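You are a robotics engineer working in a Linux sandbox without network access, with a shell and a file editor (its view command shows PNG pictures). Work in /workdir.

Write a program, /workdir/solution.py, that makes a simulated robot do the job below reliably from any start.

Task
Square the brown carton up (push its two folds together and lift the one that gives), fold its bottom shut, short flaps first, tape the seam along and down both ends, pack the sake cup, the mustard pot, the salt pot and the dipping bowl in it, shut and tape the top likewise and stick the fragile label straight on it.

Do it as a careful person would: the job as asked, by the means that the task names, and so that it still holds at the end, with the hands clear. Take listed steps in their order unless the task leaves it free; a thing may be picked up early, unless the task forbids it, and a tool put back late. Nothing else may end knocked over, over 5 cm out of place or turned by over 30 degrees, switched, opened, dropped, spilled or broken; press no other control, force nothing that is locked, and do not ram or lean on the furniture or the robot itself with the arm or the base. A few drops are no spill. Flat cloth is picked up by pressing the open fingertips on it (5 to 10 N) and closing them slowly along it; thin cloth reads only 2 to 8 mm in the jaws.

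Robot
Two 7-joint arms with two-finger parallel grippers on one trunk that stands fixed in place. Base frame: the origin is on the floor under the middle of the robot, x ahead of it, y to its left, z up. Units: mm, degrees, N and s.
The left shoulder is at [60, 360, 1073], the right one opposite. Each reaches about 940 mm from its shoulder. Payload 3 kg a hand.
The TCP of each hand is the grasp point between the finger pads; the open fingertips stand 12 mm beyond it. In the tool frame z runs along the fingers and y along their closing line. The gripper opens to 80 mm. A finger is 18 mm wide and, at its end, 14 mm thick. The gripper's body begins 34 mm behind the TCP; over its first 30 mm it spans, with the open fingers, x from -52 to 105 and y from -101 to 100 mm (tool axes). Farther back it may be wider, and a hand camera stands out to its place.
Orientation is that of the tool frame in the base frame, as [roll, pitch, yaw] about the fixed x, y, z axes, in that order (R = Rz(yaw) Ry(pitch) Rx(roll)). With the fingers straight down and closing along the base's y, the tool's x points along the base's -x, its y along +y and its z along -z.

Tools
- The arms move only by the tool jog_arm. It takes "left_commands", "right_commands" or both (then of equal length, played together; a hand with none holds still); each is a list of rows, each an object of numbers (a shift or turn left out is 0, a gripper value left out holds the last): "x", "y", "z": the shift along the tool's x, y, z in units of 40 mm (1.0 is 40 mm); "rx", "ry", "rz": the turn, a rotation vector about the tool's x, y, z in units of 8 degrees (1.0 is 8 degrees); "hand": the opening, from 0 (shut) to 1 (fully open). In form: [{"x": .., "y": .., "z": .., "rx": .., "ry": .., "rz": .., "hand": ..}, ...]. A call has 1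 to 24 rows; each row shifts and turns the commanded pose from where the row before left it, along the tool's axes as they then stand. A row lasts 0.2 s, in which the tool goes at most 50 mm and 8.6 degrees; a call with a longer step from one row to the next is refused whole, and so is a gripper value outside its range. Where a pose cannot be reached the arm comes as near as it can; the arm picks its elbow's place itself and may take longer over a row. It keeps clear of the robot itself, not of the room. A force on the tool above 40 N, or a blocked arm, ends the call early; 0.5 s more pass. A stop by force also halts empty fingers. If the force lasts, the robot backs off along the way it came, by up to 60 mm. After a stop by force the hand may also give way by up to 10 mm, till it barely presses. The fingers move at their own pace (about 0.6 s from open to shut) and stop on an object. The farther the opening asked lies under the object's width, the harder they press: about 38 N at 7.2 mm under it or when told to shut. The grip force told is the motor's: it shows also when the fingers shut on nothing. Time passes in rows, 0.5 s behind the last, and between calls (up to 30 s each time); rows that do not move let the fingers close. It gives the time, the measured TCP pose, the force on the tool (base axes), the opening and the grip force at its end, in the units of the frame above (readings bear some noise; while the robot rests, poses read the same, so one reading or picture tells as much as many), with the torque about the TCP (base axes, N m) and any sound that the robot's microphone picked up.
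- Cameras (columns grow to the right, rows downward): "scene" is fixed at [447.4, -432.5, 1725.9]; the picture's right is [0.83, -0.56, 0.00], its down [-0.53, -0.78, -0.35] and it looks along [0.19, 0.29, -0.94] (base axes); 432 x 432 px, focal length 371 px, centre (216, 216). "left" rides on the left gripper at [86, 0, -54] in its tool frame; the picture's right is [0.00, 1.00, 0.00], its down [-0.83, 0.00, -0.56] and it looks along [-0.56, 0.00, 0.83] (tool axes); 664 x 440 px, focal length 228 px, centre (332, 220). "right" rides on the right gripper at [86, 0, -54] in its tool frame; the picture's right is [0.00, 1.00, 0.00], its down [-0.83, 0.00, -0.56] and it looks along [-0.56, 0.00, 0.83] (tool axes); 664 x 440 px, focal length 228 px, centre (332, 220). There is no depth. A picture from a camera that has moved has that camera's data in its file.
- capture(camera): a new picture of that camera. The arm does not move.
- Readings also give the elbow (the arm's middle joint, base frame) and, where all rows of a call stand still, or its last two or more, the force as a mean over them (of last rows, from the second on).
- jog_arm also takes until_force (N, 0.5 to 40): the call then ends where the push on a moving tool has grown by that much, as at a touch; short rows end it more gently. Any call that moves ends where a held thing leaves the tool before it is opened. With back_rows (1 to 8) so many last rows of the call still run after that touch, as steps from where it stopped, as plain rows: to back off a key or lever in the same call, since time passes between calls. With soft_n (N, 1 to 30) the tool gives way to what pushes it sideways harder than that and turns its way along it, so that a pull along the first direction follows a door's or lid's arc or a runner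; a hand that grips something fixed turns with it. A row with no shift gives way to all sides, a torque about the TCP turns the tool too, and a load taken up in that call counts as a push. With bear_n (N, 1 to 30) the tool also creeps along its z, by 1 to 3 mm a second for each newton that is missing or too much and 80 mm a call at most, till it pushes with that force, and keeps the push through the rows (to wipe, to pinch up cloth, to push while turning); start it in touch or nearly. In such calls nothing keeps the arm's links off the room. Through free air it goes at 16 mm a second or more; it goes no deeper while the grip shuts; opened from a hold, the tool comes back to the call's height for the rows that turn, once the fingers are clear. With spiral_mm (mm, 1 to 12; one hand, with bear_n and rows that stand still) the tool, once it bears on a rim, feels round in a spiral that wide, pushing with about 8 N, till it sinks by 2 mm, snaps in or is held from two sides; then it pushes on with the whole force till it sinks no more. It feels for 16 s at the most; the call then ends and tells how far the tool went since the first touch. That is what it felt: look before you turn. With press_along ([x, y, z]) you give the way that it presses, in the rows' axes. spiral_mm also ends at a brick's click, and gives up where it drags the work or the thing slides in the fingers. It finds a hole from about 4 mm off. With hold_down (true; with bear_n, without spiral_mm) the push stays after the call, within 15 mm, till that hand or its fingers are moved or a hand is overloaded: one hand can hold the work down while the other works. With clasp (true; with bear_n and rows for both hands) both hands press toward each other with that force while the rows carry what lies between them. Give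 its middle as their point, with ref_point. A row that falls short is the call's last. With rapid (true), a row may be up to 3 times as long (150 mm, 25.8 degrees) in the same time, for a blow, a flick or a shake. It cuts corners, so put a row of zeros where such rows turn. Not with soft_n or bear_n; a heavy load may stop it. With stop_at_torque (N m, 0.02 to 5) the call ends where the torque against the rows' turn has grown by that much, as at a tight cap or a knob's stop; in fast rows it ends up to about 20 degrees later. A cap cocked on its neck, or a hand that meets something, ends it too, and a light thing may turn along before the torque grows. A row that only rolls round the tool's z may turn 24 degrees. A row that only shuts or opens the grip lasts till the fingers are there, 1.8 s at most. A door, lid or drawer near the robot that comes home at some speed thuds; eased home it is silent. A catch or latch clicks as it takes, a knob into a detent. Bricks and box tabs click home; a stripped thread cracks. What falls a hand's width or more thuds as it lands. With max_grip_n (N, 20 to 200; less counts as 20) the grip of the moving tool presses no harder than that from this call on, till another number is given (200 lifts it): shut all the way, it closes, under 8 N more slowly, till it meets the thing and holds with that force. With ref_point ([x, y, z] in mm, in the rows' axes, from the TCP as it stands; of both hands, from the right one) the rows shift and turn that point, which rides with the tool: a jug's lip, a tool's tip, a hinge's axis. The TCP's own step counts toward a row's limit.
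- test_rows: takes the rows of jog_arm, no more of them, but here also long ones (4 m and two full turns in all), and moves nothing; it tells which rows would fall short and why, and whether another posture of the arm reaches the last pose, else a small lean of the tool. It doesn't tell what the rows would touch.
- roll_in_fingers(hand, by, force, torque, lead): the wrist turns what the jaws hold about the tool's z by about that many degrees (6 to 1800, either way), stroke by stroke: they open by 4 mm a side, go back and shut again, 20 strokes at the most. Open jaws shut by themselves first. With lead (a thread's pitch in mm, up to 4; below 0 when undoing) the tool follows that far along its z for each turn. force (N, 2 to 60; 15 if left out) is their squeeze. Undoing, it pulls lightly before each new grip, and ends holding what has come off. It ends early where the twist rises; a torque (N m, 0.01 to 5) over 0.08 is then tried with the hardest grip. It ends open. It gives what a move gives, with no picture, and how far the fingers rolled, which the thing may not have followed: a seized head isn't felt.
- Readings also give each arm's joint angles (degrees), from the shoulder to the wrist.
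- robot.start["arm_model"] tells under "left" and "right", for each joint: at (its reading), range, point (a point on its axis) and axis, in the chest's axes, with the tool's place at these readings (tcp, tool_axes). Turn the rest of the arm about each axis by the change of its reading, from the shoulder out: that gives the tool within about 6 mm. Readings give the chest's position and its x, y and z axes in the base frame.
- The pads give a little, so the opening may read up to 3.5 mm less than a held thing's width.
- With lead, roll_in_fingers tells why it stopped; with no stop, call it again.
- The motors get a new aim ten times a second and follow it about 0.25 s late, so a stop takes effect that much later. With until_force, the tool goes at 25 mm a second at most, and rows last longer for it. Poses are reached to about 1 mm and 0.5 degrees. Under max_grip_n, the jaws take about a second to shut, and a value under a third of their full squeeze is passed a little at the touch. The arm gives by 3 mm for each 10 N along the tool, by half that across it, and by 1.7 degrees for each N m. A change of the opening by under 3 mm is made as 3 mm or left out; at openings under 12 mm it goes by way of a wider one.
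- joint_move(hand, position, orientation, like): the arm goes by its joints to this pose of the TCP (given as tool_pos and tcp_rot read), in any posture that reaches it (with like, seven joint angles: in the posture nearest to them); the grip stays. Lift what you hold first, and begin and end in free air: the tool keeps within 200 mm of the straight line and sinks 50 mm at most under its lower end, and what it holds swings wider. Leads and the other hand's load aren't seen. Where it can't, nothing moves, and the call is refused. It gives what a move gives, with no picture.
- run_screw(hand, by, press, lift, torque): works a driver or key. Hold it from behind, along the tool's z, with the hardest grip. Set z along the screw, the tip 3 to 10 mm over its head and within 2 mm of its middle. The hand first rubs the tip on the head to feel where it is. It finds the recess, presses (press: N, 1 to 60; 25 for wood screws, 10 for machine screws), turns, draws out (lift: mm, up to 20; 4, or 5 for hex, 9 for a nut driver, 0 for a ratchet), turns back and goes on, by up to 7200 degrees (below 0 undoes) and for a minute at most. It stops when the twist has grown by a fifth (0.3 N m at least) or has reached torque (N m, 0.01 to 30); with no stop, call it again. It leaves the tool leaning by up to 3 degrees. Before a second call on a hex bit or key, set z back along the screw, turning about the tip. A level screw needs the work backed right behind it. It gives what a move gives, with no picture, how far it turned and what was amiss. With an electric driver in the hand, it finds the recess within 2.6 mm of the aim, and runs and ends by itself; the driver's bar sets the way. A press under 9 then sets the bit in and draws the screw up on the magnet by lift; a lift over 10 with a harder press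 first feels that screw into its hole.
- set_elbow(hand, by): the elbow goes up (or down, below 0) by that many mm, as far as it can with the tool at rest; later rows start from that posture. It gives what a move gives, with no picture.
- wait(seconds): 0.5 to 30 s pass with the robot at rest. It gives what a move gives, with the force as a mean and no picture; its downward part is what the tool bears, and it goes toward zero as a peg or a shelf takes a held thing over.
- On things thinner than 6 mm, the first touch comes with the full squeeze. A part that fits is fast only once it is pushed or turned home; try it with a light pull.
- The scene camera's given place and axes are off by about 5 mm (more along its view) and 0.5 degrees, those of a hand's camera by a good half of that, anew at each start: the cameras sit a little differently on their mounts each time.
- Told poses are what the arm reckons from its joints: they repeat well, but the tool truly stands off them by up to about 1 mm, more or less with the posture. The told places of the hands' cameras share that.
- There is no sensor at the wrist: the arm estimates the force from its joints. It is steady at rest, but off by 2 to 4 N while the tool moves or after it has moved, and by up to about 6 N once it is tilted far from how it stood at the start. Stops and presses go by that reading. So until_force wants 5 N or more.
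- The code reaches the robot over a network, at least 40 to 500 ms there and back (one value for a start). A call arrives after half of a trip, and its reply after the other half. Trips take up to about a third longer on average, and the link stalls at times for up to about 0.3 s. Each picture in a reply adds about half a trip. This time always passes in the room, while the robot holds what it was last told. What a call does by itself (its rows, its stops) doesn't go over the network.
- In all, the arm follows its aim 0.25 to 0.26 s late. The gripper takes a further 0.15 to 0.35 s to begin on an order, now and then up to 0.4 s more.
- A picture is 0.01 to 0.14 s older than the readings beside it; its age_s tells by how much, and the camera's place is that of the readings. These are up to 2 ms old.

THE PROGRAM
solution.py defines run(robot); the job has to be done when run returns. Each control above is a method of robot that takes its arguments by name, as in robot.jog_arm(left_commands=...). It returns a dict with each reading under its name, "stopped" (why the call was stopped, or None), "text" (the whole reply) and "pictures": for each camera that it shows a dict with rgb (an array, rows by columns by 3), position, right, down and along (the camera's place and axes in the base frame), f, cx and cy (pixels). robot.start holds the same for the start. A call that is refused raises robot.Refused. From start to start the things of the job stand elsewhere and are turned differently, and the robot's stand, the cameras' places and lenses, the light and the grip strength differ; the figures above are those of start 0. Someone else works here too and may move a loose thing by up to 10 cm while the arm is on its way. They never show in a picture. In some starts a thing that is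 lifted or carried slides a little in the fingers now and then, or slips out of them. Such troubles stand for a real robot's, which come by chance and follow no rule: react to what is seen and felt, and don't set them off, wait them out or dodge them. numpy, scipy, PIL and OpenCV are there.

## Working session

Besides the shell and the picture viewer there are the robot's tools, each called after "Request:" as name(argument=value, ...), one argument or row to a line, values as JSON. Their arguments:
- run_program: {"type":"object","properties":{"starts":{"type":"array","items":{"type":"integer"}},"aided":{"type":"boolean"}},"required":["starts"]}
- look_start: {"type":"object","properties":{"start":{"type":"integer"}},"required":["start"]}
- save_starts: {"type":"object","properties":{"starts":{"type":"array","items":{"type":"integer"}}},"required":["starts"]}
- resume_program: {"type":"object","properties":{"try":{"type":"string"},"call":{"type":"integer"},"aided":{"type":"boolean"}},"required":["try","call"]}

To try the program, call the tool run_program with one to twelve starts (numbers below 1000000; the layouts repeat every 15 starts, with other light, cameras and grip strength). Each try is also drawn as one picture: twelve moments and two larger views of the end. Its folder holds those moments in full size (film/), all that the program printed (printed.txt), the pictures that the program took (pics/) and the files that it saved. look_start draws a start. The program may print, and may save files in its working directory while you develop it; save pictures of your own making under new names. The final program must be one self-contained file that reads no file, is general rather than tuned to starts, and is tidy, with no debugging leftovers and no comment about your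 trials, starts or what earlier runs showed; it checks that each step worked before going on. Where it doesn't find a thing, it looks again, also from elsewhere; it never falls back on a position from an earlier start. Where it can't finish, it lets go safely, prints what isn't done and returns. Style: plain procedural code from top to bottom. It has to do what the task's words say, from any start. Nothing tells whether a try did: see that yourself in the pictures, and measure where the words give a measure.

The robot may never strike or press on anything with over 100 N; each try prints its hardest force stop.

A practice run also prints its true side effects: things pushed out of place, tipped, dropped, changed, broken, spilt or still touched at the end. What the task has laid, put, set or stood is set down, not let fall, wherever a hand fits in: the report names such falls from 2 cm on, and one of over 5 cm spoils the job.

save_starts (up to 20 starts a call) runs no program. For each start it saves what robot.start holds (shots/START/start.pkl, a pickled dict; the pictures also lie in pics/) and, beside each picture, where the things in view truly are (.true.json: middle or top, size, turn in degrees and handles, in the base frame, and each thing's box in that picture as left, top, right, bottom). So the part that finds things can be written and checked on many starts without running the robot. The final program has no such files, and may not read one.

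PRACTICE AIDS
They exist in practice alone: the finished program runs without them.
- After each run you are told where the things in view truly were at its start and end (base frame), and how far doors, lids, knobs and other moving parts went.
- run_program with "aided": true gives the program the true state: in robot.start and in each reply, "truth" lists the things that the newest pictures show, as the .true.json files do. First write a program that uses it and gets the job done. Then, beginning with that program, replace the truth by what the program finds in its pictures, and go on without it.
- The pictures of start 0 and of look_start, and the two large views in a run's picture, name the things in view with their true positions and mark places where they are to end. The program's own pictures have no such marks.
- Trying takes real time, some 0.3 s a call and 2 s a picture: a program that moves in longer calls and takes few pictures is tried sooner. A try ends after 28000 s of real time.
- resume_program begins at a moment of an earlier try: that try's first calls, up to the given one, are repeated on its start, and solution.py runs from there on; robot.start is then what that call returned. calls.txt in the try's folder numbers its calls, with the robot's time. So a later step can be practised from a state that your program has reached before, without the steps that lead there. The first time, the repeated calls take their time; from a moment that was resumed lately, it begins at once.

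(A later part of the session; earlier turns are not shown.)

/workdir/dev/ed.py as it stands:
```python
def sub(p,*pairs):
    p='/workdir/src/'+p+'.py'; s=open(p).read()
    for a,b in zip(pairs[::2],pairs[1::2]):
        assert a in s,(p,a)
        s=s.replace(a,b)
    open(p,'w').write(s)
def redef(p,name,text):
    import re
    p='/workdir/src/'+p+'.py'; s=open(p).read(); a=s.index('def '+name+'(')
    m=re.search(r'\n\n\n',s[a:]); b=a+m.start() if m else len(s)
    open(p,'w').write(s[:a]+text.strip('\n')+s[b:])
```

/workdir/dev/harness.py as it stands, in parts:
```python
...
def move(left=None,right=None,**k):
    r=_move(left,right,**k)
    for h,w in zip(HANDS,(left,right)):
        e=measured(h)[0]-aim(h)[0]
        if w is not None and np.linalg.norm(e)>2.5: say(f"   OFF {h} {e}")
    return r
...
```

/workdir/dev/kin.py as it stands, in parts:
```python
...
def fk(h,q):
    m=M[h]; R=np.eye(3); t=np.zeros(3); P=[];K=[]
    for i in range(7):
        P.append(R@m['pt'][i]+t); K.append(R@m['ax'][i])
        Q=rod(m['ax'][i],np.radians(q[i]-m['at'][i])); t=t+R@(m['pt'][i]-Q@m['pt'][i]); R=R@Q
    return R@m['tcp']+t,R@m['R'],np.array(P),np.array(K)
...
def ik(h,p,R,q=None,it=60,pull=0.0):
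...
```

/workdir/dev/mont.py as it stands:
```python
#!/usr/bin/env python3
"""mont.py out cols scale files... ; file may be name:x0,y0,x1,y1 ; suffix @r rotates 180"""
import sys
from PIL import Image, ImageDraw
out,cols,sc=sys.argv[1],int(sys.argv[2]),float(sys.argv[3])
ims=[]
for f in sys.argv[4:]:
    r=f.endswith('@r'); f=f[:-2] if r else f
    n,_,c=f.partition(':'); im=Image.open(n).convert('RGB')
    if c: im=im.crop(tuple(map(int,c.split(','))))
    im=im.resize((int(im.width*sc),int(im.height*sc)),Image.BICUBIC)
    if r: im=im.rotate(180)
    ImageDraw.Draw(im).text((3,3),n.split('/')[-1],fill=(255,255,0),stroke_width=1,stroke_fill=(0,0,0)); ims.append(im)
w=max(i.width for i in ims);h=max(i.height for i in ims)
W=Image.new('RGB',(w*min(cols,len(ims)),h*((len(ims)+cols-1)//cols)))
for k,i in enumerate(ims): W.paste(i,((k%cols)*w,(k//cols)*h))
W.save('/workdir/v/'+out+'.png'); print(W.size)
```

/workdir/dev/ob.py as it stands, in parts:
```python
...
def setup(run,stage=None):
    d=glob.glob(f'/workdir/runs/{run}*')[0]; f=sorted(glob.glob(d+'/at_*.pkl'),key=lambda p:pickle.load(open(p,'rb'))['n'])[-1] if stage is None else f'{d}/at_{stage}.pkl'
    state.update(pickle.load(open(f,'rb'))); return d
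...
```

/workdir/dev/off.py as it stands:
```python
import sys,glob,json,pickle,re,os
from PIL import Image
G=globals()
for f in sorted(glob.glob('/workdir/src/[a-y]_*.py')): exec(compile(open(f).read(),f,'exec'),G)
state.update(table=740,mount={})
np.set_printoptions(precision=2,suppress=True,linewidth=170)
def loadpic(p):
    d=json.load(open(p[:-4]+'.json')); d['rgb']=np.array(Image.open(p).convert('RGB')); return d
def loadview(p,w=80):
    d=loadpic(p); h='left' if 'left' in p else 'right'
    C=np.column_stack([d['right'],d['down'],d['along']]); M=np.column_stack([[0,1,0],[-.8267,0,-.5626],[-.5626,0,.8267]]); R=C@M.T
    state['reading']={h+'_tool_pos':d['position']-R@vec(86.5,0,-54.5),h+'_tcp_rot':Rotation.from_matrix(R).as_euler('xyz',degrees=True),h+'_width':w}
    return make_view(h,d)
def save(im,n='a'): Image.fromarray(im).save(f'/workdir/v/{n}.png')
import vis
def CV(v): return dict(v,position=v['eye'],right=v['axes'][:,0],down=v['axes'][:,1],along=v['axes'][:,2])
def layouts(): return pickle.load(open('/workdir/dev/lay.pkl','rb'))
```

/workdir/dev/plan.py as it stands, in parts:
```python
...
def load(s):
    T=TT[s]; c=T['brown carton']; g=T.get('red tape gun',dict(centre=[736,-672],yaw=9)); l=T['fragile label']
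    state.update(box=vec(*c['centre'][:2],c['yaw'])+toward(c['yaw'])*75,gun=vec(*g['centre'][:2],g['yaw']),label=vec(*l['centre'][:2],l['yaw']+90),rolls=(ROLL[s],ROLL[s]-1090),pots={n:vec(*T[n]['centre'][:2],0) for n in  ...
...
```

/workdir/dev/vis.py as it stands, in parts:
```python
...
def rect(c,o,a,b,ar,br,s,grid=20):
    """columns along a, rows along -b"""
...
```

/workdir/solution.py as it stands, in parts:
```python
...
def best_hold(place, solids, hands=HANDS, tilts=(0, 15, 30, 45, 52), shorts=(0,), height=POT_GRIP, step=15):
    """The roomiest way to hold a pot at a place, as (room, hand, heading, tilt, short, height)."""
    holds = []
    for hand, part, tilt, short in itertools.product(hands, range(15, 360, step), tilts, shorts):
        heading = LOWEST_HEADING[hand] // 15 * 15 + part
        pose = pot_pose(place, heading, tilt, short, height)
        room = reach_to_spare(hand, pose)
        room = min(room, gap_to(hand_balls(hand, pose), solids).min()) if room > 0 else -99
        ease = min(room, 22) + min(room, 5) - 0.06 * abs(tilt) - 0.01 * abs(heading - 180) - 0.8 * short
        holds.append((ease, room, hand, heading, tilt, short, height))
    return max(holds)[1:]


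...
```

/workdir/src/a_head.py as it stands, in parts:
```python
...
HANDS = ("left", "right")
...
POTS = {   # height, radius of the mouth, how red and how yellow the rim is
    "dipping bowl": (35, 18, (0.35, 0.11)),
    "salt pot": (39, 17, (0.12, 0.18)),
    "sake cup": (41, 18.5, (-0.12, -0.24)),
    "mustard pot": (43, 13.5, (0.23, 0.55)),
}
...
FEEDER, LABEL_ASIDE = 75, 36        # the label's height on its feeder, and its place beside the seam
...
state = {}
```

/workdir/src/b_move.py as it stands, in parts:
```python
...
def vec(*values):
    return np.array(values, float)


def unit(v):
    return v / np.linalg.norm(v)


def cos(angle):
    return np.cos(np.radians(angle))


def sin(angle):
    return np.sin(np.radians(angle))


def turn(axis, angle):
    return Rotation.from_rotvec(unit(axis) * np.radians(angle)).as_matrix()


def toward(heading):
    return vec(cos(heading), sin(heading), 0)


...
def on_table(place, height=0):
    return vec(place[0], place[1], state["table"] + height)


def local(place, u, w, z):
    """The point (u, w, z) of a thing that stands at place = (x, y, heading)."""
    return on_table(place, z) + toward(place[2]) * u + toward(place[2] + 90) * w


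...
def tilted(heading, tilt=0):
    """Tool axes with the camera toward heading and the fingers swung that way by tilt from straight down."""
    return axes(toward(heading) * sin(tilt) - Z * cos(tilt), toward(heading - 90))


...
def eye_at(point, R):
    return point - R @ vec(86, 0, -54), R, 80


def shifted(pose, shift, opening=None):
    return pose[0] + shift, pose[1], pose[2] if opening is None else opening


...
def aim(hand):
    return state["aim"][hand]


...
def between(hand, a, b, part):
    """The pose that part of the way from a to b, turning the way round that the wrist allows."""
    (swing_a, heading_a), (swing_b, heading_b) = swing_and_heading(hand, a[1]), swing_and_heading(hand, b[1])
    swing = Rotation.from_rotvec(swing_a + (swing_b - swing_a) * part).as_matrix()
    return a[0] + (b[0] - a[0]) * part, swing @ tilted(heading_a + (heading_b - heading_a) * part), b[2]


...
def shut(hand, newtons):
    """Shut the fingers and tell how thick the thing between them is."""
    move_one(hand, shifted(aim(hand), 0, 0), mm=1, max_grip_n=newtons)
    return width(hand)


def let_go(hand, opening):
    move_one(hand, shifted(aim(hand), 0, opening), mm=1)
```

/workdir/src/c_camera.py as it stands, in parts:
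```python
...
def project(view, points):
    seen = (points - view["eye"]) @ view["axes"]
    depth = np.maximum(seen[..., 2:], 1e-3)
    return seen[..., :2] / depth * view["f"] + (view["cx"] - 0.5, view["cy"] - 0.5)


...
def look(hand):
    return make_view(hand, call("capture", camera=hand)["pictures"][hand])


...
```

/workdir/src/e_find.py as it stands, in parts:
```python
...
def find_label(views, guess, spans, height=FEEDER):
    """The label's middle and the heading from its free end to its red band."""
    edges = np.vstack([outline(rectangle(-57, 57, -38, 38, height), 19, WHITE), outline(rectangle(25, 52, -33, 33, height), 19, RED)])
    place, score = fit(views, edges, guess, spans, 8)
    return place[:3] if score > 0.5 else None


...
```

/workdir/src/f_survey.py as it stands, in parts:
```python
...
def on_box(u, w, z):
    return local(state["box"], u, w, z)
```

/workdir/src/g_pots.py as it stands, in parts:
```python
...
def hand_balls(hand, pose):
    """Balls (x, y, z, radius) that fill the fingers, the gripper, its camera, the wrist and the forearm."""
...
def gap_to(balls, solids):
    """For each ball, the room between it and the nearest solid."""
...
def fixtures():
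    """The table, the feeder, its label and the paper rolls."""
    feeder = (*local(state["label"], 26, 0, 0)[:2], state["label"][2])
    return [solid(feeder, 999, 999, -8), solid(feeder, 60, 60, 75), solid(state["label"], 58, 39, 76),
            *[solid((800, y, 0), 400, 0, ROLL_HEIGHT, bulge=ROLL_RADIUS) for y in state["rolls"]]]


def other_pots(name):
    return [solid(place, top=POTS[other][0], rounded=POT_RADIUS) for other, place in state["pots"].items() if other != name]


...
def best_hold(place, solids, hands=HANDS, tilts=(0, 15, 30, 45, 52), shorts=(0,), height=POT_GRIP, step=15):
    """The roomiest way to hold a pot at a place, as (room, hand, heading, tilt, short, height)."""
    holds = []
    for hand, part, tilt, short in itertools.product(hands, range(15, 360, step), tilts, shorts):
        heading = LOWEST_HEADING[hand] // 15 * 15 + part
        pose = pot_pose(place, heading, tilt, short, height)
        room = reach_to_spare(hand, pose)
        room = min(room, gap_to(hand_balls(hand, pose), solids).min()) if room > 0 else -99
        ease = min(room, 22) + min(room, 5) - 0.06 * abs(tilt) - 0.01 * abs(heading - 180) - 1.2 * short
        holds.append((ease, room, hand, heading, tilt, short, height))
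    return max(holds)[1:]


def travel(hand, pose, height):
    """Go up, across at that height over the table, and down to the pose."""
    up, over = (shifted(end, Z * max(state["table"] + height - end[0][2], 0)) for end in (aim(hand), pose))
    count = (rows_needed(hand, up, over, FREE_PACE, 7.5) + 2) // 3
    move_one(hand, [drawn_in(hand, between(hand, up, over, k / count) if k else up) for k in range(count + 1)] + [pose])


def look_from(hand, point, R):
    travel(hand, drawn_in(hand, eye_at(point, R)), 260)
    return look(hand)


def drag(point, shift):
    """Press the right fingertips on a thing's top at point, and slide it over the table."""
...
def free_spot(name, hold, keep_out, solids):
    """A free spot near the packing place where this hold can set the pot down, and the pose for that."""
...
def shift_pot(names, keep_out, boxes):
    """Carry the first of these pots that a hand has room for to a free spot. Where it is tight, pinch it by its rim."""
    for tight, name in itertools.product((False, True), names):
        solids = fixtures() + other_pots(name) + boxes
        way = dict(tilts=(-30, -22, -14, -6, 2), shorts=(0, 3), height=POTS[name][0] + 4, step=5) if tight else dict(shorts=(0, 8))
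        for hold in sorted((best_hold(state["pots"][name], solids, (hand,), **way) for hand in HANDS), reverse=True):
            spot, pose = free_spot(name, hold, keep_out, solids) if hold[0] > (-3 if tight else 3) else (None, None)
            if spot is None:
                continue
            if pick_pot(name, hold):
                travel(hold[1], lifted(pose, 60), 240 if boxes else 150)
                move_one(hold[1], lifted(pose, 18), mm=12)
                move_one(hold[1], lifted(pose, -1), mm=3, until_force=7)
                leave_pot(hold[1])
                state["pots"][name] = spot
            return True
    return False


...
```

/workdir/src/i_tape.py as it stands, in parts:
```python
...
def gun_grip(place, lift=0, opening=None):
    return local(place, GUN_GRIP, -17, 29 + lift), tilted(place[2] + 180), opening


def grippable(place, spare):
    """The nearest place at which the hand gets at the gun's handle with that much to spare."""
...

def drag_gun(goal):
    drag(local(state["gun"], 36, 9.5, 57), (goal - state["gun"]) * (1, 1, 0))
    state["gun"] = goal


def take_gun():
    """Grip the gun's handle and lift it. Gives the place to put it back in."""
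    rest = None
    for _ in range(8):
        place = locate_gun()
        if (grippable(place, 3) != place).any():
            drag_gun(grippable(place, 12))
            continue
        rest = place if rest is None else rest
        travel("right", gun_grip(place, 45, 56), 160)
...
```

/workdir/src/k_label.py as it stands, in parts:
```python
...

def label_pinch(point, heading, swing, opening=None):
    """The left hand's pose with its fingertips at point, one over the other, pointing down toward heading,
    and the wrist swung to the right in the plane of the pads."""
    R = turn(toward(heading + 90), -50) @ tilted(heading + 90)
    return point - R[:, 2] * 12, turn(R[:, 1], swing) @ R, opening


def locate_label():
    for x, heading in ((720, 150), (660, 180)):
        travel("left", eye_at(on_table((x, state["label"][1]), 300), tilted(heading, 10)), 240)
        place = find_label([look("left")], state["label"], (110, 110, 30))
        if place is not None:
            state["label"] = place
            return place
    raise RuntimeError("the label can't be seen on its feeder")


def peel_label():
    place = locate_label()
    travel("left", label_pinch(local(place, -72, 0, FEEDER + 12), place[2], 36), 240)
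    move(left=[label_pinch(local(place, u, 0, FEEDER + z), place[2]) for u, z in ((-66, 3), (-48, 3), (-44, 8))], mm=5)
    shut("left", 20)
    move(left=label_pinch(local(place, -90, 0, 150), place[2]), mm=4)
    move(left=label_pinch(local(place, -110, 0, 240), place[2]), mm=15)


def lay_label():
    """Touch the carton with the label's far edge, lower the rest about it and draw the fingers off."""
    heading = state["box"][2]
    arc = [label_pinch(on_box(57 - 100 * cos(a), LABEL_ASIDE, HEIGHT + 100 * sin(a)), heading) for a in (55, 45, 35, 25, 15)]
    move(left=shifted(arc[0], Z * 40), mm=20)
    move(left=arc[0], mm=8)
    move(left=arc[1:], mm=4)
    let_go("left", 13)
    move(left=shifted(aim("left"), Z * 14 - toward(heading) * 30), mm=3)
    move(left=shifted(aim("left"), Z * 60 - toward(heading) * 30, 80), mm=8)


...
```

```bash
cd /workdir/dev; ./jq 061_start5 334 337; ./jq 052 0 999 | grep -E "label" | tail -8; python3 - <<'E'
from plan import *
import kin
def lp(point,heading,side,sw=0,opening=36):
    R = turn(toward(heading + 90), -50) @ tilted(heading + 90*side)
    return point - R[:, 2] * 12, turn(R[:, 1], sw*side) @ R, opening
def go(P):
    q=np.array([20.7, 7.7, 5.7, 108.9, -0.9, 63.4, 26.7]); cur=(*kin.fk('left',q)[:2],None); o=[]
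    for b in P:
        for k in range(1,21):
            p,R,_=between('left',cur,b,k/20); q,e=kin.ik('left',p,R,q)
        cur=b; o.append(f"{q.round().astype(int)} {e:.0f}")
    return o
for s in (1,3,5,8,12):
    load(s); p=state['label']; state['box']=vec(676,-178,-20)
    for side in (1,-1) if s==5 else (-1,):
        P=[lp(local(p,-44,0,83),p[2],side),lp(on_box(0,36,187),-20,side),lp(on_box(-40,36,131),-20,side)]
        print(s,side,round(gap_to(hand_balls('left',P[0]),fixtures()[3:]).min()),*go(P))
E
```

```text
334 locate_label [10, 53, 10, 50, -10, 87, -12] [-17, -20, 5, 140, 2, 60, -14]
336 peel_label [3, 53, 0, 98, -26, -22, -74] [-17, -20, 5, 140, 2, 60, -14]
337 peel_label [2, 57, 2, 91, -27, -19, -74] [-17, -20, 5, 140, 2, 60, -14]
384 peel_label [-21, 22, 28, 112, -100, 18, 12] [-67, -32, 50, 139, 27, 66, -34]
385 stick_label [7, 45, 40, 89, -97, 30, -4] [-67, -32, 50, 139, 27, 65, -34]
386 stick_label [7, 45, 40, 89, -97, 30, -4] [-59, -11, 56, 125, 19, 59, -73]
388 stick_label [9, 48, 38, 88, -102, 30, 1] [-59, -11, 56, 125, 19, 59, -73]
390 stick_label [9, 48, 36, 95, -115, 30, 16] [-59, -11, 56, 125, 19, 59, -73]
393 release_label [9, 48, 36, 95, -115, 30, 16] [-59, -11, 56, 125, 19, 59, -73]
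395 release_label [8, 42, 37, 102, -115, 31, 20] [-59, -11, 56, 125, 19, 59, -73]
397 release_label [5, 32, 39, 110, -108, 29, 17] [-59, -11, 56, 125, 19, 59, -73]
1 -1 21 [ 19  61  -1  82   9 -13  84] 0 [ 72  51 -36  95  30  -3  98] 0 [ 72  52 -31 102  32 -12  98] 0
3 -1 111 [ 55  70 -49  95  39  -1 119] 0 [ 72  51 -35  95  26  -4 101] 0 [ 72  52 -32 103  28 -12 102] 0
5 1 -14 [  4  57   0  90 -31 -18 -68] 0 [ 69  49 -35  97   3  -5 -59] 0 [ 74  52 -37 104   6 -13 -56] 0
5 -1 31 [ -5  58  20  92  11 -18  61] 0 [ 77  55 -40  91  53   0  80] 0 [ 72  53 -27  97  55 -12  75] 0
8 -1 67 [ 54  79 -49  72  36   8 119] 0 [ 72  51 -36  95  30  -3  98] 0 [ 72  52 -31 102  31 -12  98] 0
12 -1 -4 [-33  60  46  93  48  -3  -9] 0 [ 47  62   4  47 133 -33 -32] 0 [ 64  57 -21  72 134 -17 -11] 0
```

```bash
cd /workdir/dev; python3 - <<'E'
from ed import *
sub('g_pots','''    for tight, name in itertools.product((False, True), names):
        solids = fixtures() + other_pots(name) + boxes
        way = dict(tilts=(-30, -22, -14, -6, 2), shorts=(0, 3), height=POTS[name][0] + 4, step=5) if tight else dict(shorts=(0, 8))
        for hold in sorted((best_hold(state["pots"][name], solids, (hand,), **way) for hand in HANDS), reverse=True):
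            spot, pose = free_spot(name, hold, keep_out, solids) if hold[0] > (-3 if tight else 3) else (None, None)
''','''    for (by_rim, shorts, least), name in itertools.product(((False, (0, 8), 3), (True, (0,), -1), (True, (3,), -2), (True, (6,), -4)), names):
        solids = fixtures() + other_pots(name) + boxes
        way = dict(tilts=(-30, -22, -14, -6, 2), height=POTS[name][0] + 5, step=5) if by_rim else {}
        for hold in sorted((best_hold(state["pots"][name], solids, (hand,), shorts=shorts, **way) for hand in HANDS), reverse=True):
            spot, pose = free_spot(name, hold, keep_out, solids) if hold[0] > least else (None, None)
''','- 1.2 * short','- 0.8 * short')
redef('i_tape','drag_gun','''def drag_gun(goal):
    """Slide the gun over the table: by the end of its handle if the hand has room there, else by its hub."""
    shift = (goal - state["gun"]) * (1, 1, 0)
    grip = shifted(gun_grip(state["gun"], 0, 56), -90 * toward(state["gun"][2]))
    if min(gap_to(hand_balls("right", end), fixtures()[-1:]).min() for end in (grip, shifted(grip, shift))) < 3:
        drag(local(state["gun"], 36, 9.5, 57), shift)
    else:
        travel("right", shifted(grip, Z * 45), 160)
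        if not move(right=grip, mm=8, until_force=12) and 19 < shut("right", 200) < 25:
            with suppress(Slip):
                move(right=shifted(aim("right"), shift), mm=8)
        let_go("right", 56)
    state["gun"] = goal
''')
redef('k_label','label_pinch','''def label_pinch(point, heading, style, opening=None):
    """The left hand's pose with its fingertips at point, one over the other, pointing down toward heading. The style
    gives the camera's side (1 is left) and how far the wrist is swung to the right in the plane of the pads."""
    side, swing = style
    R = turn(toward(heading + 90), -50) @ tilted(heading + 90 * side)
    return point - R[:, 2] * 12, turn(R[:, 1], side * swing) @ R, opening
''')
redef('k_label','peel_label','''def peel_label():
    """Pinch the label's free end in a style that keeps clear of the paper roll, lift it off and tell the style."""
    def room(style):
        pose = label_pinch(local(place, -66, 0, FEEDER + 3), place[2], style, 36)
        return min(8, *gap_to(hand_balls("left", pose), fixtures()[3:]))

    place = locate_label()
    style = max(((1, 0), (1, 10), (-1, 0), (-1, 10), (-1, 20), (-1, 28)), key=room)
    travel("left", label_pinch(local(place, -72, 0, FEEDER + 12), place[2], style, 36), 240)
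    move(left=[label_pinch(local(place, u, 0, FEEDER + z), place[2], style) for u, z in ((-66, 3), (-48, 3), (-44, 8))], mm=5)
    shut("left", 20)
    move(left=label_pinch(local(place, -90, 0, 150), place[2], style), mm=4)
    move(left=label_pinch(local(place, -110, 0, 240), place[2], style), mm=15)
    return style
''')
sub('k_label','''        travel("left", eye_at(on_table((x, state["label"][1]), 300), tilted(heading, 10)), 240)
        place = find_label([look("left")], state["label"], (110, 110, 30))''','''        view = look_from("left", on_table((x, state["label"][1]), 300), tilted(heading, 10))
        place = find_label([view], state["label"], (110, 110, 30))''',
'def lay_label():','def lay_label(style):',
'''HEIGHT + 100 * sin(a)), heading) for a in (55, 45, 35, 25, 15)]''','''HEIGHT + 100 * sin(a)), heading, style)
           for a in np.linspace(55, 15 + 0.3 * style[1], 5)]''',
'''        peel_label()
        lay_label()
''','''        lay_label(peel_label())
''')
E
python3 - <<'E'
from plan import *
for s in range(15):
    load(s); p=state['label']
    g=state['gun']; grip = shifted(gun_grip(g, 0, 56), -90 * toward(g[2]))
    print(s,[round(gap_to(hand_balls('left',label_pinch(local(p,-66,0,78),p[2],st,36)),fixtures()[3:]).min()) for st in ((1, 0), (1, 10), (-1, 0), (-1, 10), (-1, 20), (-1, 28))],'gun',(grippable(g,12)-g)[:2] if (grippable(g,3)!=g).any() else '',round(gap_to(hand_balls("right", grip), fixtures()[-1:]).min()))
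E
python3 plan.py | grep -E '\^|!!' | sed 's/|.*\* /| /'; ./build
```

```text
0 [30, 45, 52, 70, 87, 102] gun [-54.   0.] 24
1 [-9, 4, 13, 23, 45, 56] gun  68
2 [-22, -9, 25, 21, 29, 46] gun  40
3 [64, 82, 116, 129, 129, 128] gun [ 0. 24.] -36
4 [39, 54, 86, 100, 124, 133] gun  10
5 [-22, -9, 25, 22, 33, 51] gun  42
6 [-11, 2, 22, 23, 40, 60] gun  82
7 [9, 23, 26, 47, 63, 75] gun [ 0. 18.] -21
8 [51, 67, 66, 87, 109, 126] gun  -23
9 [49, 65, 73, 94, 115, 132] gun  -22
10 [21, 35, 37, 52, 69, 83] gun [ 0. 22.] -60
11 [63, 83, 63, 83, 105, 122] gun [ 0. 34.] -67
12 [-33, -22, -15, -3, 10, 21] gun  25
13 [11, 28, 58, 81, 93, 96] gun [ 0. 18.] -9
14 [-3, 9, 17, 22, 42, 53] gun [-88.   0.] 57
1 drag0 dip(888,-37)R375/45s:10 sal(687,32)R180/0:24 mus(776,181)L265/-6^:6 | 2s
3 drag0 | 1s
4 drag0 sal(793,163)L75/30:25 dip(798,399)L255/-14^s:-2 | 2s
5 drag0 sal(779,75)L180/0:24 sak(624,100)R165/0:23 | 2s
6 drag26 sal(788,3)R360/15:24 mus(887,-34)R375/45s:10 dip(788,239)L275/-14^:2 | 2s
7 drag52 sal(910,-175)R360/45:20 sak(678,-4)R180/0:24 dip(777,128)L270/2^:-0 mus(596,170)R265/-22^s:-0 | 4s
10 drag42 mus(783,21)L-15/15:18 sak(721,102)L180/0:22 sal(767,193)L255/-14^:5 | 4s
12 drag0 sak(728,129)R360/30:25 mus(748,405)L280/-22^:5 | 2s
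built 1400
```

Request:
run_program(
  starts=[2,3,10,12,14],
  aided=true,
)

```text
start 2: the program ran to its end; ended at 1045 s after 371 calls; force stops 0; side effects: none; picture: runs/062_start2/film.png
truly, at the start (base frame, mm): brown carton middle [712.0, -91.0, 742.0], turned -84.0 degrees; sake cup middle [866.0, 35.0, 760.0], turned 104.0 degrees; brown carton inside top [668.0, -95.0, 818.0], turned -84.0 degrees; mustard pot middle [576.0, 194.0, 761.0], turned -72.0 degrees; salt pot middle [733.0, 301.0, 759.0], turned 41.0 degrees; dipping bowl middle [766.0, 90.0, 757.0], turned -19.0 degrees; fragile label middle [887.0, 215.0, 815.0], turned -108.0 degrees; brown carton back bottom flap middle [641.0, -249.0, 751.0], turned to 0.0 degrees (shut 90.0, open 0.0); brown carton back wall middle [729.0, -240.0, 751.0], turned to 178.0 degrees (shut 90.0, open 0.0); brown carton front bottom flap middle [624.0, -100.0, 742.0], turned to 0.0 degrees (shut 90.0, open 0.0); brown carton left bottom flap middle [625.0, -70.0, 748.0], turned to 0.0 degrees (shut 90.0, open 0.0); brown carton back top flap middle [817.0, -230.0, 751.0], turned to 0.0 degrees (shut 90.0, open 0.0); brown carton left wall middle [709.0, -61.0, 748.0], turned to 2.0 degrees (shut 90.0, open 0.0); brown carton front top flap middle [801.0, -81.0, 742.0], turned to 0.0 degrees (shut 90.0, open 0.0); brown carton left top flap middle [794.0, -51.0, 748.0], turned to 0.0 degrees (shut 90.0, open 0.0); red tape gun middle [755.0, -463.0, 769.0], turned 10.0 degrees
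truly, at the end (base frame, mm): brown carton middle [650.0, -251.0, 792.0], turned 160.0 degrees; fragile label middle [684.0, -142.0, 845.0], turned -111.0 degrees; label feeder middle [912.0, 207.0, 777.0], turned -108.0 degrees; brown carton front top flap middle [663.0, -215.0, 843.0], turned to 90.2 degrees (shut 90.0, open 0.0); brown carton right top flap middle [609.0, -152.0, 839.0], turned to 90.0 degrees (shut 90.0, open 0.0); brown carton left top flap middle [737.0, -203.0, 839.0], turned to 90.0 degrees (shut 90.0, open 0.0); brown carton back top flap middle [684.0, -140.0, 843.0], turned to 90.3 degrees (shut 90.0, open 0.0); brown carton right wall middle [573.0, -140.0, 792.0], turned to 87.5 degrees (shut 90.0, open 0.0); brown carton left wall middle [774.0, -215.0, 792.0], turned to 87.5 degrees (shut 90.0, open 0.0); brown carton back wall middle [697.0, -105.0, 792.0], turned to 92.5 degrees (shut 90.0, open 0.0); red tape gun middle [755.0, -464.0, 769.0], turned 11.0 degrees; brown carton back bottom flap middle [684.0, -140.0, 742.0], turned to 90.0 degrees (shut 90.0, open 0.0)
truly, parts that move: brown carton back bottom flap turns from 90 (shut) to 0 (open) degrees: 0 at the start, -0.9 to 90.3 on the way, 90 at the end; brown carton back wall turns from 90 (shut) to 0 (open) degrees: 178 at the start, 45.2 to 178 on the way, 92.5 at the end; brown carton front bottom flap turns from 90 (shut) to 0 (open) degrees: 0 at the start, -0.4 to 90.3 on the way, 90 at the end; brown carton left bottom flap turns from 90 (shut) to 0 (open) degrees: 0 at the start, 0 to 147 on the way, 89.7 at the end; brown carton back top flap turns from 90 (shut) to 0 (open) degrees: 0 at the start, -88.5 to 90.3 on the way, 90.3 at the end; brown carton left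 wall turns from 90 (shut) to 0 (open) degrees: 2 at the start, 2 to 134.8 on the way, 87.5 at the end; brown carton front top flap turns from 90 (shut) to 0 (open) degrees: 0 at the start, -87.9 to 90.4 on the way, 90.2 at the end; brown carton left top flap turns from 90 (shut) to 0 (open) degrees: 0 at the start, -59.2 to 127.2 on the way, 90 at the end
FAILED in stick_label 368 RuntimeError("the label can't be seen on its feeder")

start 3: the program ran to its end; ended at 1192 s after 396 calls; force stops 0; side effects: none; picture: runs/062_start3/film.png
truly, at the start (base frame, mm): brown carton middle [712.0, -45.0, 742.0], turned -81.0 degrees; sake cup middle [661.0, 130.0, 760.0], turned 135.0 degrees; brown carton inside top [668.0, -52.0, 818.0], turned -81.0 degrees; mustard pot middle [667.0, 344.0, 761.0], turned -2.0 degrees; salt pot middle [657.0, 258.0, 759.0], turned -162.0 degrees; dipping bowl middle [762.0, 151.0, 757.0], turned 83.0 degrees; fragile label middle [864.0, 264.0, 815.0], turned -66.0 degrees; brown carton back bottom flap middle [648.0, -207.0, 751.0], turned to 0.0 degrees (shut 90.0, open 0.0); brown carton back wall middle [736.0, -193.0, 751.0], turned to 178.0 degrees (shut 90.0, open 0.0); brown carton front bottom flap middle [624.0, -59.0, 742.0], turned to 0.0 degrees (shut 90.0, open 0.0); brown carton left bottom flap middle [623.0, -29.0, 748.0], turned to 0.0 degrees (shut 90.0, open 0.0); brown carton left wall middle [707.0, -15.0, 748.0], turned to 2.0 degrees (shut 90.0, open 0.0); brown carton back top flap middle [824.0, -179.0, 751.0], turned to 0.0 degrees (shut 90.0, open 0.0); brown carton front top flap middle [800.0, -31.0, 742.0], turned to 0.0 degrees (shut 90.0, open 0.0); brown carton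 left top flap middle [791.0, -2.0, 748.0], turned to 0.0 degrees (shut 90.0, open 0.0); red tape gun middle [738.0, -480.0, 769.0], turned 14.0 degrees
truly, at the end (base frame, mm): brown carton middle [654.0, -249.0, 792.0], turned 161.0 degrees; fragile label middle [686.0, -143.0, 845.0], turned -109.0 degrees; brown carton right top flap middle [612.0, -151.0, 839.0], turned to 89.9 degrees (shut 90.0, open 0.0); brown carton front top flap middle [666.0, -213.0, 843.0], turned to 90.2 degrees (shut 90.0, open 0.0); brown carton back top flap middle [686.0, -138.0, 843.0], turned to 90.2 degrees (shut 90.0, open 0.0); brown carton right wall middle [575.0, -140.0, 792.0], turned to 87.5 degrees (shut 90.0, open 0.0); brown carton left top flap middle [740.0, -200.0, 839.0], turned to 89.9 degrees (shut 90.0, open 0.0); brown carton back wall middle [698.0, -102.0, 792.0], turned to 92.5 degrees (shut 90.0, open 0.0); brown carton left wall middle [777.0, -211.0, 792.0], turned to 87.5 degrees (shut 90.0, open 0.0); red tape gun middle [740.0, -456.0, 769.0], turned 15.0 degrees
truly, parts that move: brown carton back bottom flap turns from 90 (shut) to 0 (open) degrees: 0 at the start, -0.2 to 90.3 on the way, 90 at the end; brown carton back wall turns from 90 (shut) to 0 (open) degrees: 178 at the start, 45.8 to 178 on the way, 92.5 at the end; brown carton front bottom flap turns from 90 (shut) to 0 (open) degrees: 0 at the start, -0.2 to 90.3 on the way, 90 at the end; brown carton left bottom flap turns from 90 (shut) to 0 (open) degrees: 0 at the start, 0 to 146.6 on the way, 89.7 at the end; brown carton left wall turns from 90 (shut) to 0 (open) degrees: 2 at the start, 2 to 134.2 on the way, 87.5 at the end; brown carton back top flap turns from 90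 (shut) to 0 (open) degrees: 0 at the start, -88.1 to 90.3 on the way, 90.2 at the end; brown carton front top flap turns from 90 (shut) to 0 (open) degrees: 0 at the start, -89 to 90.5 on the way, 90.2 at the end; brown carton left top flap turns from 90 (shut) to 0 (open) degrees: 0 at the start, -59.7 to 125 on the way, 89.9 at the end
FAILED in stick_label 393 RuntimeError("the label isn't straight")

start 10: the program ran to its end; ended at 449 s after 206 calls; force stops 0; side effects: dipping bowl was let fall 5 cm into its place; picture: runs/062_start10/film.png
truly, at the start (base frame, mm): brown carton middle [758.0, -144.0, 742.0], turned -90.0 degrees; sake cup middle [721.0, 102.0, 760.0], turned 0.0 degrees; brown carton inside top [713.0, -144.0, 818.0], turned -90.0 degrees; mustard pot middle [783.0, 21.0, 761.0], turned 158.0 degrees; salt pot middle [767.0, 193.0, 759.0], turned 63.0 degrees; dipping bowl middle [639.0, 199.0, 757.0], turned 67.0 degrees; fragile label middle [898.0, 83.0, 815.0], turned -98.0 degrees; brown carton back bottom flap middle [668.0, -294.0, 751.0], turned to 0.0 degrees (shut 90.0, open 0.0); brown carton back wall middle [756.0, -294.0, 751.0], turned to 178.0 degrees (shut 90.0, open 0.0); brown carton front bottom flap middle [669.0, -144.0, 742.0], turned to 0.0 degrees (shut 90.0, open 0.0); brown carton left bottom flap middle [673.0, -114.0, 748.0], turned to 0.0 degrees (shut 90.0, open 0.0); brown carton left wall middle [758.0, -114.0, 748.0], turned to 2.0 degrees (shut 90.0, open 0.0); brown carton back top flap middle [845.0, -295.0, 751.0], turned to 0.0 degrees (shut 90.0, open 0.0)
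truly, at the end (base frame, mm): brown carton middle [758.0, -144.0, 742.0], turned -90.0 degrees; sake cup middle [746.0, 84.0, 760.0], turned -1.0 degrees; brown carton inside top [713.0, -144.0, 818.0], turned -90.0 degrees; mustard pot middle [641.0, 72.0, 761.0], turned -8.0 degrees; salt pot middle [777.0, 201.0, 759.0], turned 67.0 degrees; dipping bowl middle [722.0, 194.0, 757.0], turned 128.0 degrees; fragile label middle [898.0, 83.0, 815.0], turned -98.0 degrees; label feeder middle [924.0, 80.0, 777.0], turned -98.0 degrees; brown carton left wall middle [758.0, -114.0, 748.0], turned to 2.0 degrees (shut 90.0, open 0.0); brown carton left bottom flap middle [673.0, -114.0, 748.0], turned to 0.0 degrees (shut 90.0, open 0.0); brown carton left top flap middle [843.0, -115.0, 748.0], turned to 0.0 degrees (shut 90.0, open 0.0); brown carton front bottom flap middle [669.0, -144.0, 742.0], turned to 0.0 degrees (shut 90.0, open 0.0); brown carton front top flap middle [846.0, -145.0, 742.0], turned to 0.0 degrees (shut 90.0, open 0.0); brown carton back bottom flap middle [668.0, -294.0, 751.0], turned to 0.0 degrees (shut 90.0, open 0.0); brown carton back wall middle [756.0, -294.0, 751.0], turned to 178.0 degrees (shut 90.0, open 0.0)
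truly, parts that move: brown carton back bottom flap turns from 90 (shut) to 0 (open) degrees: 0 at the start, 0 to 0 on the way, 0 at the end; brown carton back wall turns from 90 (shut) to 0 (open) degrees: 178 at the start, 178 to 178 on the way, 178 at the end; brown carton front bottom flap turns from 90 (shut) to 0 (open) degrees: 0 at the start, 0 to 0 on the way, 0 at the end; brown carton left bottom flap turns from 90 (shut) to 0 (open) degrees: 0 at the start, 0 to 0 on the way, 0 at the end; brown carton left wall turns from 90 (shut) to 0 (open) degrees: 2 at the start, 2 to 2 on the way, 2 at the end; brown carton back top flap turns from 90 (shut) to 0 (open) degrees: 0 at the start, 0 to 0 on the way, 0 at the end; brown carton front top flap turns from 90 (shut) to 0 (open) degrees: 0 at the start, 0 to 0 on the way, 0 at the end; brown carton left top flap turns from 90 (shut) to 0 (open) degrees: 0 at the start, 0 to 0 on the way, 0 at the end
FAILED in make_room 203 RuntimeError("the dipping bowl doesn't stand anywhere in sight")

start 12: the program ran to its end; ended at 1110 s after 375 calls; force stops 0; side effects: none; picture: runs/062_start12/film.png
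truly, at the start (base frame, mm): brown carton middle [736.0, -35.0, 742.0], turned -82.0 degrees; sake cup middle [728.0, 129.0, 760.0], turned 131.0 degrees; brown carton inside top [692.0, -41.0, 818.0], turned -82.0 degrees; mustard pot middle [748.0, 405.0, 761.0], turned -166.0 degrees; salt pot middle [661.0, 399.0, 759.0], turned -73.0 degrees; dipping bowl middle [656.0, 264.0, 757.0], turned 8.0 degrees; fragile label middle [873.0, 322.0, 815.0], turned -120.0 degrees; brown carton back bottom flap middle [668.0, -196.0, 751.0], turned to 0.0 degrees (shut 90.0, open 0.0); brown carton front bottom flap middle [648.0, -47.0, 742.0], turned to 0.0 degrees (shut 90.0, open 0.0); brown carton left bottom flap middle [648.0, -17.0, 748.0], turned to 0.0 degrees (shut 90.0, open 0.0); brown carton back wall middle [756.0, -184.0, 751.0], turned to 178.0 degrees (shut 90.0, open 0.0); brown carton left wall middle [732.0, -5.0, 748.0], turned to 2.0 degrees (shut 90.0, open 0.0); brown carton back top flap middle [844.0, -172.0, 751.0], turned to 0.0 degrees (shut 90.0, open 0.0); brown carton front top flap middle [824.0, -23.0, 742.0], turned to 0.0 degrees (shut 90.0, open 0.0); brown carton left top flap middle [816.0, 6.0, 748.0], turned to 0.0 degrees (shut 90.0, open 0.0)
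truly, at the end (base frame, mm): brown carton middle [654.0, -250.0, 792.0], turned 161.0 degrees; fragile label middle [719.0, 361.0, 913.0], turned 143.0 degrees; label feeder middle [895.0, 309.0, 777.0], turned -120.0 degrees; brown carton front top flap middle [667.0, -214.0, 843.0], turned to 90.2 degrees (shut 90.0, open 0.0); brown carton right top flap middle [613.0, -153.0, 839.0], turned to 89.9 degrees (shut 90.0, open 0.0); brown carton left top flap middle [741.0, -201.0, 839.0], turned to 89.9 degrees (shut 90.0, open 0.0); brown carton back top flap middle [687.0, -140.0, 843.0], turned to 90.2 degrees (shut 90.0, open 0.0); brown carton right wall middle [576.0, -142.0, 792.0], turned to 87.9 degrees (shut 90.0, open 0.0); brown carton left wall middle [778.0, -212.0, 792.0], turned to 87.9 degrees (shut 90.0, open 0.0); brown carton back wall middle [700.0, -104.0, 792.0], turned to 92.1 degrees (shut 90.0, open 0.0); red tape gun middle [784.0, -419.0, 769.0], turned -9.0 degrees; brown carton back bottom flap middle [687.0, -140.0, 742.0], turned to 90.0 degrees (shut 90.0, open 0.0)
truly, parts that move: brown carton back bottom flap turns from 90 (shut) to 0 (open) degrees: 0 at the start, -1.2 to 90.3 on the way, 90 at the end; brown carton front bottom flap turns from 90 (shut) to 0 (open) degrees: 0 at the start, 0 to 90.3 on the way, 90 at the end; brown carton left bottom flap turns from 90 (shut) to 0 (open) degrees: 0 at the start, 0 to 144.1 on the way, 89.7 at the end; brown carton back wall turns from 90 (shut) to 0 (open) degrees: 178 at the start, 45.5 to 178 on the way, 92.1 at the end; brown carton left wall turns from 90 (shut) to 0 (open) degrees: 2 at the start, 2 to 134.5 on the way, 87.9 at the end; brown carton back top flap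 turns from 90 (shut) to 0 (open) degrees: 0 at the start, -87.7 to 90.3 on the way, 90.2 at the end; brown carton front top flap turns from 90 (shut) to 0 (open) degrees: 0 at the start, -89.1 to 90.5 on the way, 90.2 at the end; brown carton left top flap turns from 90 (shut) to 0 (open) degrees: 0 at the start, -60.1 to 126.6 on the way, 89.9 at the end
FAILED in stick_label 372 RuntimeError("the label can't be seen on its feeder")

start 14: the program ran to its end; ended at 56 s after 25 calls; force stops 1, the hardest at 40 N; side effects: pk sake is still touched; picture: runs/062_start14/film.png
truly, at the start (base frame, mm): brown carton middle [762.0, -235.0, 742.0], turned -84.0 degrees; sake cup middle [676.0, -17.0, 760.0], turned 65.0 degrees; brown carton inside top [718.0, -240.0, 818.0], turned -84.0 degrees; mustard pot middle [789.0, -9.0, 761.0], turned 163.0 degrees; salt pot middle [754.0, 163.0, 759.0], turned -166.0 degrees; dipping bowl middle [722.0, 70.0, 757.0], turned 177.0 degrees; fragile label middle [892.0, 91.0, 815.0], turned -109.0 degrees; brown carton back bottom flap middle [691.0, -394.0, 751.0], turned to 0.0 degrees (shut 90.0, open 0.0); brown carton front bottom flap middle [674.0, -245.0, 742.0], turned to 0.0 degrees (shut 90.0, open 0.0); brown carton left bottom flap middle [674.0, -215.0, 748.0], turned to 0.0 degrees (shut 90.0, open 0.0); label feeder middle [916.0, 83.0, 777.0], turned -109.0 degrees; brown carton back wall middle [779.0, -384.0, 751.0], turned to 178.0 degrees (shut 90.0, open 0.0); brown carton left wall middle [759.0, -205.0, 748.0], turned to 2.0 degrees (shut 90.0, open 0.0); brown carton back top flap middle [867.0, -374.0, 751.0], turned to 0.0 degrees (shut 90.0, open 0.0)
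truly, at the end (base frame, mm): brown carton middle [762.0, -235.0, 742.0], turned -84.0 degrees; sake cup middle [640.0, 25.0, 760.0], turned 65.0 degrees; brown carton inside top [718.0, -240.0, 818.0], turned -84.0 degrees; mustard pot middle [789.0, -9.0, 761.0], turned 163.0 degrees; salt pot middle [754.0, 163.0, 759.0], turned -166.0 degrees; dipping bowl middle [722.0, 70.0, 757.0], turned 177.0 degrees; fragile label middle [892.0, 91.0, 815.0], turned -109.0 degrees; brown carton left bottom flap middle [674.0, -215.0, 748.0], turned to 0.0 degrees (shut 90.0, open 0.0); brown carton left wall middle [759.0, -205.0, 748.0], turned to 2.0 degrees (shut 90.0, open 0.0); brown carton front bottom flap middle [674.0, -245.0, 742.0], turned to 0.0 degrees (shut 90.0, open 0.0); label feeder middle [916.0, 83.0, 777.0], turned -109.0 degrees; brown carton left top flap middle [843.0, -196.0, 748.0], turned to 0.0 degrees (shut 90.0, open 0.0); brown carton front top flap middle [850.0, -225.0, 742.0], turned to 0.0 degrees (shut 90.0, open 0.0); brown carton back bottom flap middle [691.0, -394.0, 751.0], turned to 0.0 degrees (shut 90.0, open 0.0); brown carton back wall middle [779.0, -384.0, 751.0], turned to 178.0 degrees (shut 90.0, open 0.0)
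truly, parts that move: brown carton back bottom flap turns from 90 (shut) to 0 (open) degrees: 0 at the start, 0 to 0 on the way, 0 at the end; brown carton front bottom flap turns from 90 (shut) to 0 (open) degrees: 0 at the start, 0 to 0 on the way, 0 at the end; brown carton left bottom flap turns from 90 (shut) to 0 (open) degrees: 0 at the start, 0 to 0 on the way, 0 at the end; brown carton back wall turns from 90 (shut) to 0 (open) degrees: 178 at the start, 178 to 178 on the way, 178 at the end; brown carton left wall turns from 90 (shut) to 0 (open) degrees: 2 at the start, 2 to 2 on the way, 2 at the end; brown carton back top flap turns from 90 (shut) to 0 (open) degrees: 0 at the start, 0 to 0 on the way, 0 at the end; brown carton front top flap turns from 90 (shut) to 0 (open) degrees: 0 at the start, 0 to 0 on the way, 0 at the end; brown carton left top flap turns from 90 (shut) to 0 (open) degrees: 0 at the start, 0 to 0 on the way, 0 at the end
FAILED in make_room 22 RuntimeError('stopped in row 7 (right hand): the force on the tool passed its limit at 40 N (the readings are from after the stop); the commanded pose is now the measured one')
```

```bash
cd /workdir; W=120 dev/lg 062_start14 "== make_room" | head -10; N=400 W=120 dev/lg 062_start10 "^36 " | grep -E "shift_pot:12|left the|pick_pot:13" | sed 's/stopped in row//; s/: the held thing left the tool//' | head -24; for s in 2 3; do dev/lg 062_start$s "== stick_label" | grep -E "find_label"; done; W=110 dev/lg 062_start12 "== stick_label" | grep -v "cap " | head -22; for s in 2 3 12; do ls runs/062_start$s/pics | grep png | tail -8 | tr '\n' ' '; echo; done
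```

```text
== make_room 13
15 pick_pot:5 R[-1,-1,0]w80
find_pot ['sake cup'] -> [676.5 -17.2 0. ]
17 pick_pot:12 R[0,0,-1]w70
18 pick_pot:13 R[0,0,-1]w50
19 pick_pot:14 R[0,0,-2]w50 cup[676,-17,820]
pick_pot ['sake cup'] -> True
20 shift_pot:10 R[-1,-1,-2]w50 cup[640,24,821]
21 shift_pot:11 R[-1,0,-2]w50 cup[640,25,778]
22 shift_pot:12 R[-1,0,0]w50 stopped in row 7 (right hand): the force on the tool passed its limit at 40 N ; the command
39 shift_pot:12 L[0,0,4]w54 must[641,72,761]
45 pick_pot:13 L[-1,0,1]w50 cup[721,101,760]
49 shift_pot:12 L[-2,1,5]w50 cup[746,84,760]
55 pick_pot:13 L[-3,2,4]w42 salt[768,194,759]
56 pick_pot:14 L[-2,0,0]w36  3 (left hand) salt[769,194,759]
70 pick_pot:13 L[-3,1,5]w42 salt[769,194,760]t2
71 pick_pot:14 L[-1,-1,0]w31  3 (left hand) salt[770,194,759]
85 pick_pot:13 L[-3,0,5]w43 salt[770,194,760]t1
86 pick_pot:14 L[-1,0,-1]w32  3 (left hand) salt[771,195,759]
100 pick_pot:13 L[-1,0,6]w41 salt[772,196,759]
101 pick_pot:14 L[-2,0,0]w35  3 (left hand) salt[773,196,759]
115 pick_pot:13 L[-3,1,2]w42
116 pick_pot:14 L[-2,0,1]w17  3 (left hand) salt[774,197,759]
130 pick_pot:13 L[-2,-1,3]w42
131 pick_pot:14 L[-2,0,0]w21  3 (left hand)
145 pick_pot:13 L[-1,0,-1]w44 salt[774,198,760]t1
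146 pick_pot:14 L[-1,0,0]w28  3 (left hand) salt[773,198,759]
160 pick_pot:13 L[-3,1,3]w43 salt[774,198,760]t1
161 pick_pot:14 L[-2,-1,1]w21  3 (left hand) salt[774,199,759]
175 pick_pot:13 L[-2,0,6]w41 salt[775,199,759]
176 pick_pot:14 L[-2,1,0]w30  3 (left hand) salt[777,201,759]
193 pick_pot:13 L[-3,0,-1]w54 bowl[638,199,757]
194 pick_pot:14 L[-3,0,0]w48  6 (left hand) bowl[720,196,758]t178
find_label [] -> [888. 214.5 -17.9]
find_label [] -> None
find_label [] -> None
find_label [] -> None
find_label [] -> [863.5 263.8 24.3]
find_label [] -> [ 683.6 -144.6 -18.5]
find_label [] -> None
== stick_label 350
352 look_from:1 L[-1,-1,2]w80
find_label [] -> [872.2 322.8 -29.9]
354 peel_label:8 L[-2,0,1]w38
355 peel_label:9 L[-2,1,2]w38
356 peel_label:10 L[2,-1,12]w1 labe[879,318,825]/-120
OFF left [ 2.6 -1.6 7.4]
357 peel_label:11 L[0,1,0]w0 SLID fragile label [ 2.7 28.7 9. ] stop labe[826,349,855]/-120t46
358 peel_label:12 L[0,1,1]w0 SLID fragile label [-0.3 4.5 -0.4] stop labe[806,361,942]/-120t51
359 lay_label:5 L[-2,0,2]w0 labe[730,-96,931]/-110t51
360 lay_label:5 L[-2,-1,2]w0 labe[720,-153,929]/-109t51
361 lay_label:6 L[-3,0,3]w0 labe[720,-153,889]/-109t51
362 lay_label:7 L[-2,0,3]w0 SLID fragile label [ -0.8 -26. -3.1] stop bowl[734,-240,765] labe[700,-147,865]/-1
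363 lay_label:8 L[-2,0,3]w13 labe[698,-146,862]/-109t18
364 lay_label:9 L[-2,2,1]w13 labe[667,-135,870]/-109t26
365 lay_label:10 L[-2,1,2]w80 labe[609,-117,888]/-115t48
366 label_on_box:1 L[-1,0,2]w80 R[-2,0,0]w80 labe[615,15,1016]/106t93
find_label [] -> None
369 look_from:1 L[-2,-1,4]w80 labe[790,330,913]/59t82
find_label [] -> None
371 look_from:1 L[-1,0,2]w80 labe[719,363,913]/113t85
find_label [] -> None
398_left.png 412_left.png 413_right.png 415_left.png 417_left.png 418_left.png 419_right.png 420_scene.png 
418_left.png 432_left.png 433_right.png 444_left.png 445_right.png 446_left.png 447_right.png 448_scene.png 
404_left.png 418_left.png 419_right.png 421_left.png 423_left.png 424_left.png 425_right.png 426_scene.png 
```

```bash
cd /workdir; grep -l "left the tool" runs/06*/log.txt; grep -h "SLID" runs/06*/log.txt | grep -v label | cut -c1-120 | head; python3 dev/mont.py a 4 1.6 runs/062_start2/pics/412_left.png:232,100,432,300 runs/062_start2/pics/413_right.png:232,100,432,300 runs/062_start3/pics/444_left.png:232,100,432,300 runs/062_start3/pics/445_right.png:232,100,432,300; cd dev; python3 - <<'E'
from ob import *
d=setup('062_start10'); ims=[]
for f in sorted(glob.glob(d+'/pics/0[0-4]*t.png')):
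    v=loadview(f); c=vec(767,193,760); e=v['eye']-c; el=np.degrees(np.arcsin(e[2]/np.linalg.norm(e))); px=project(v,c)
    if 20<px[0]<640 and 20<px[1]<380: ims.append((np.linalg.norm(e)/max(cos(el),.1),el,f,v))
ims.sort(key=lambda t:t[0]); o=[]
for _,el,f,v in ims[:4]:
    e=unit(v['eye']-vec(767,193,760)); a=unit(np.cross(Z,e)); print(f[-14:],el)
    o.append(vis.rect(CV(v),vec(767,193,740),a,np.cross(e,a),(-40,40),(-30,55),4,10))
top=np.array(Image.open('/workdir/v/a.png')); save(np.vstack([top,np.hstack(o)]))
E
```

```text
runs/061_start10/log.txt
runs/062_start10/log.txt
26 shift_pot:10 L[1,0,-1]w50  SLID sake cup [-1.   2.4 -1.1] stop C[757,-215,742]/-77/0 lw=2 cup[739,13,882]t35
158 tape_seam:18 R[0,1,-3]w22  SLID red tape gun [ 1.5  0.2 12.7] stop C[660,-251,866]/-15/90 lw=87 gun[737,-456,906]/15
159 lay_gun:1 R[0,1,-1]w22  SLID red tape gun [-1.7  0.  -7.9] stop C[660,-251,866]/-15/90 lw=87 gun[738,-456,777]/15t3
349 end_strip:8 R[0,-1,-3]w22  SLID red tape gun [1.  1.9 0.6] stop C[654,-251,792]/160/90 bt=90 ft=90 lt=90 lw=88 rt=90
350 tape_seam:18 R[-1,-1,-2]w22  SLID red tape gun [-1.5 -1.3 -1.2] stop C[654,-251,792]/160/90 bt=90 ft=90 lt=90 lw=88 
(1280, 320)
s/041_left.png 35.26376404443806
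s/021_left.png 35.65540275413237
s/000_left.png 47.23398798441323
s/032_left.png 59.17159976157863
```

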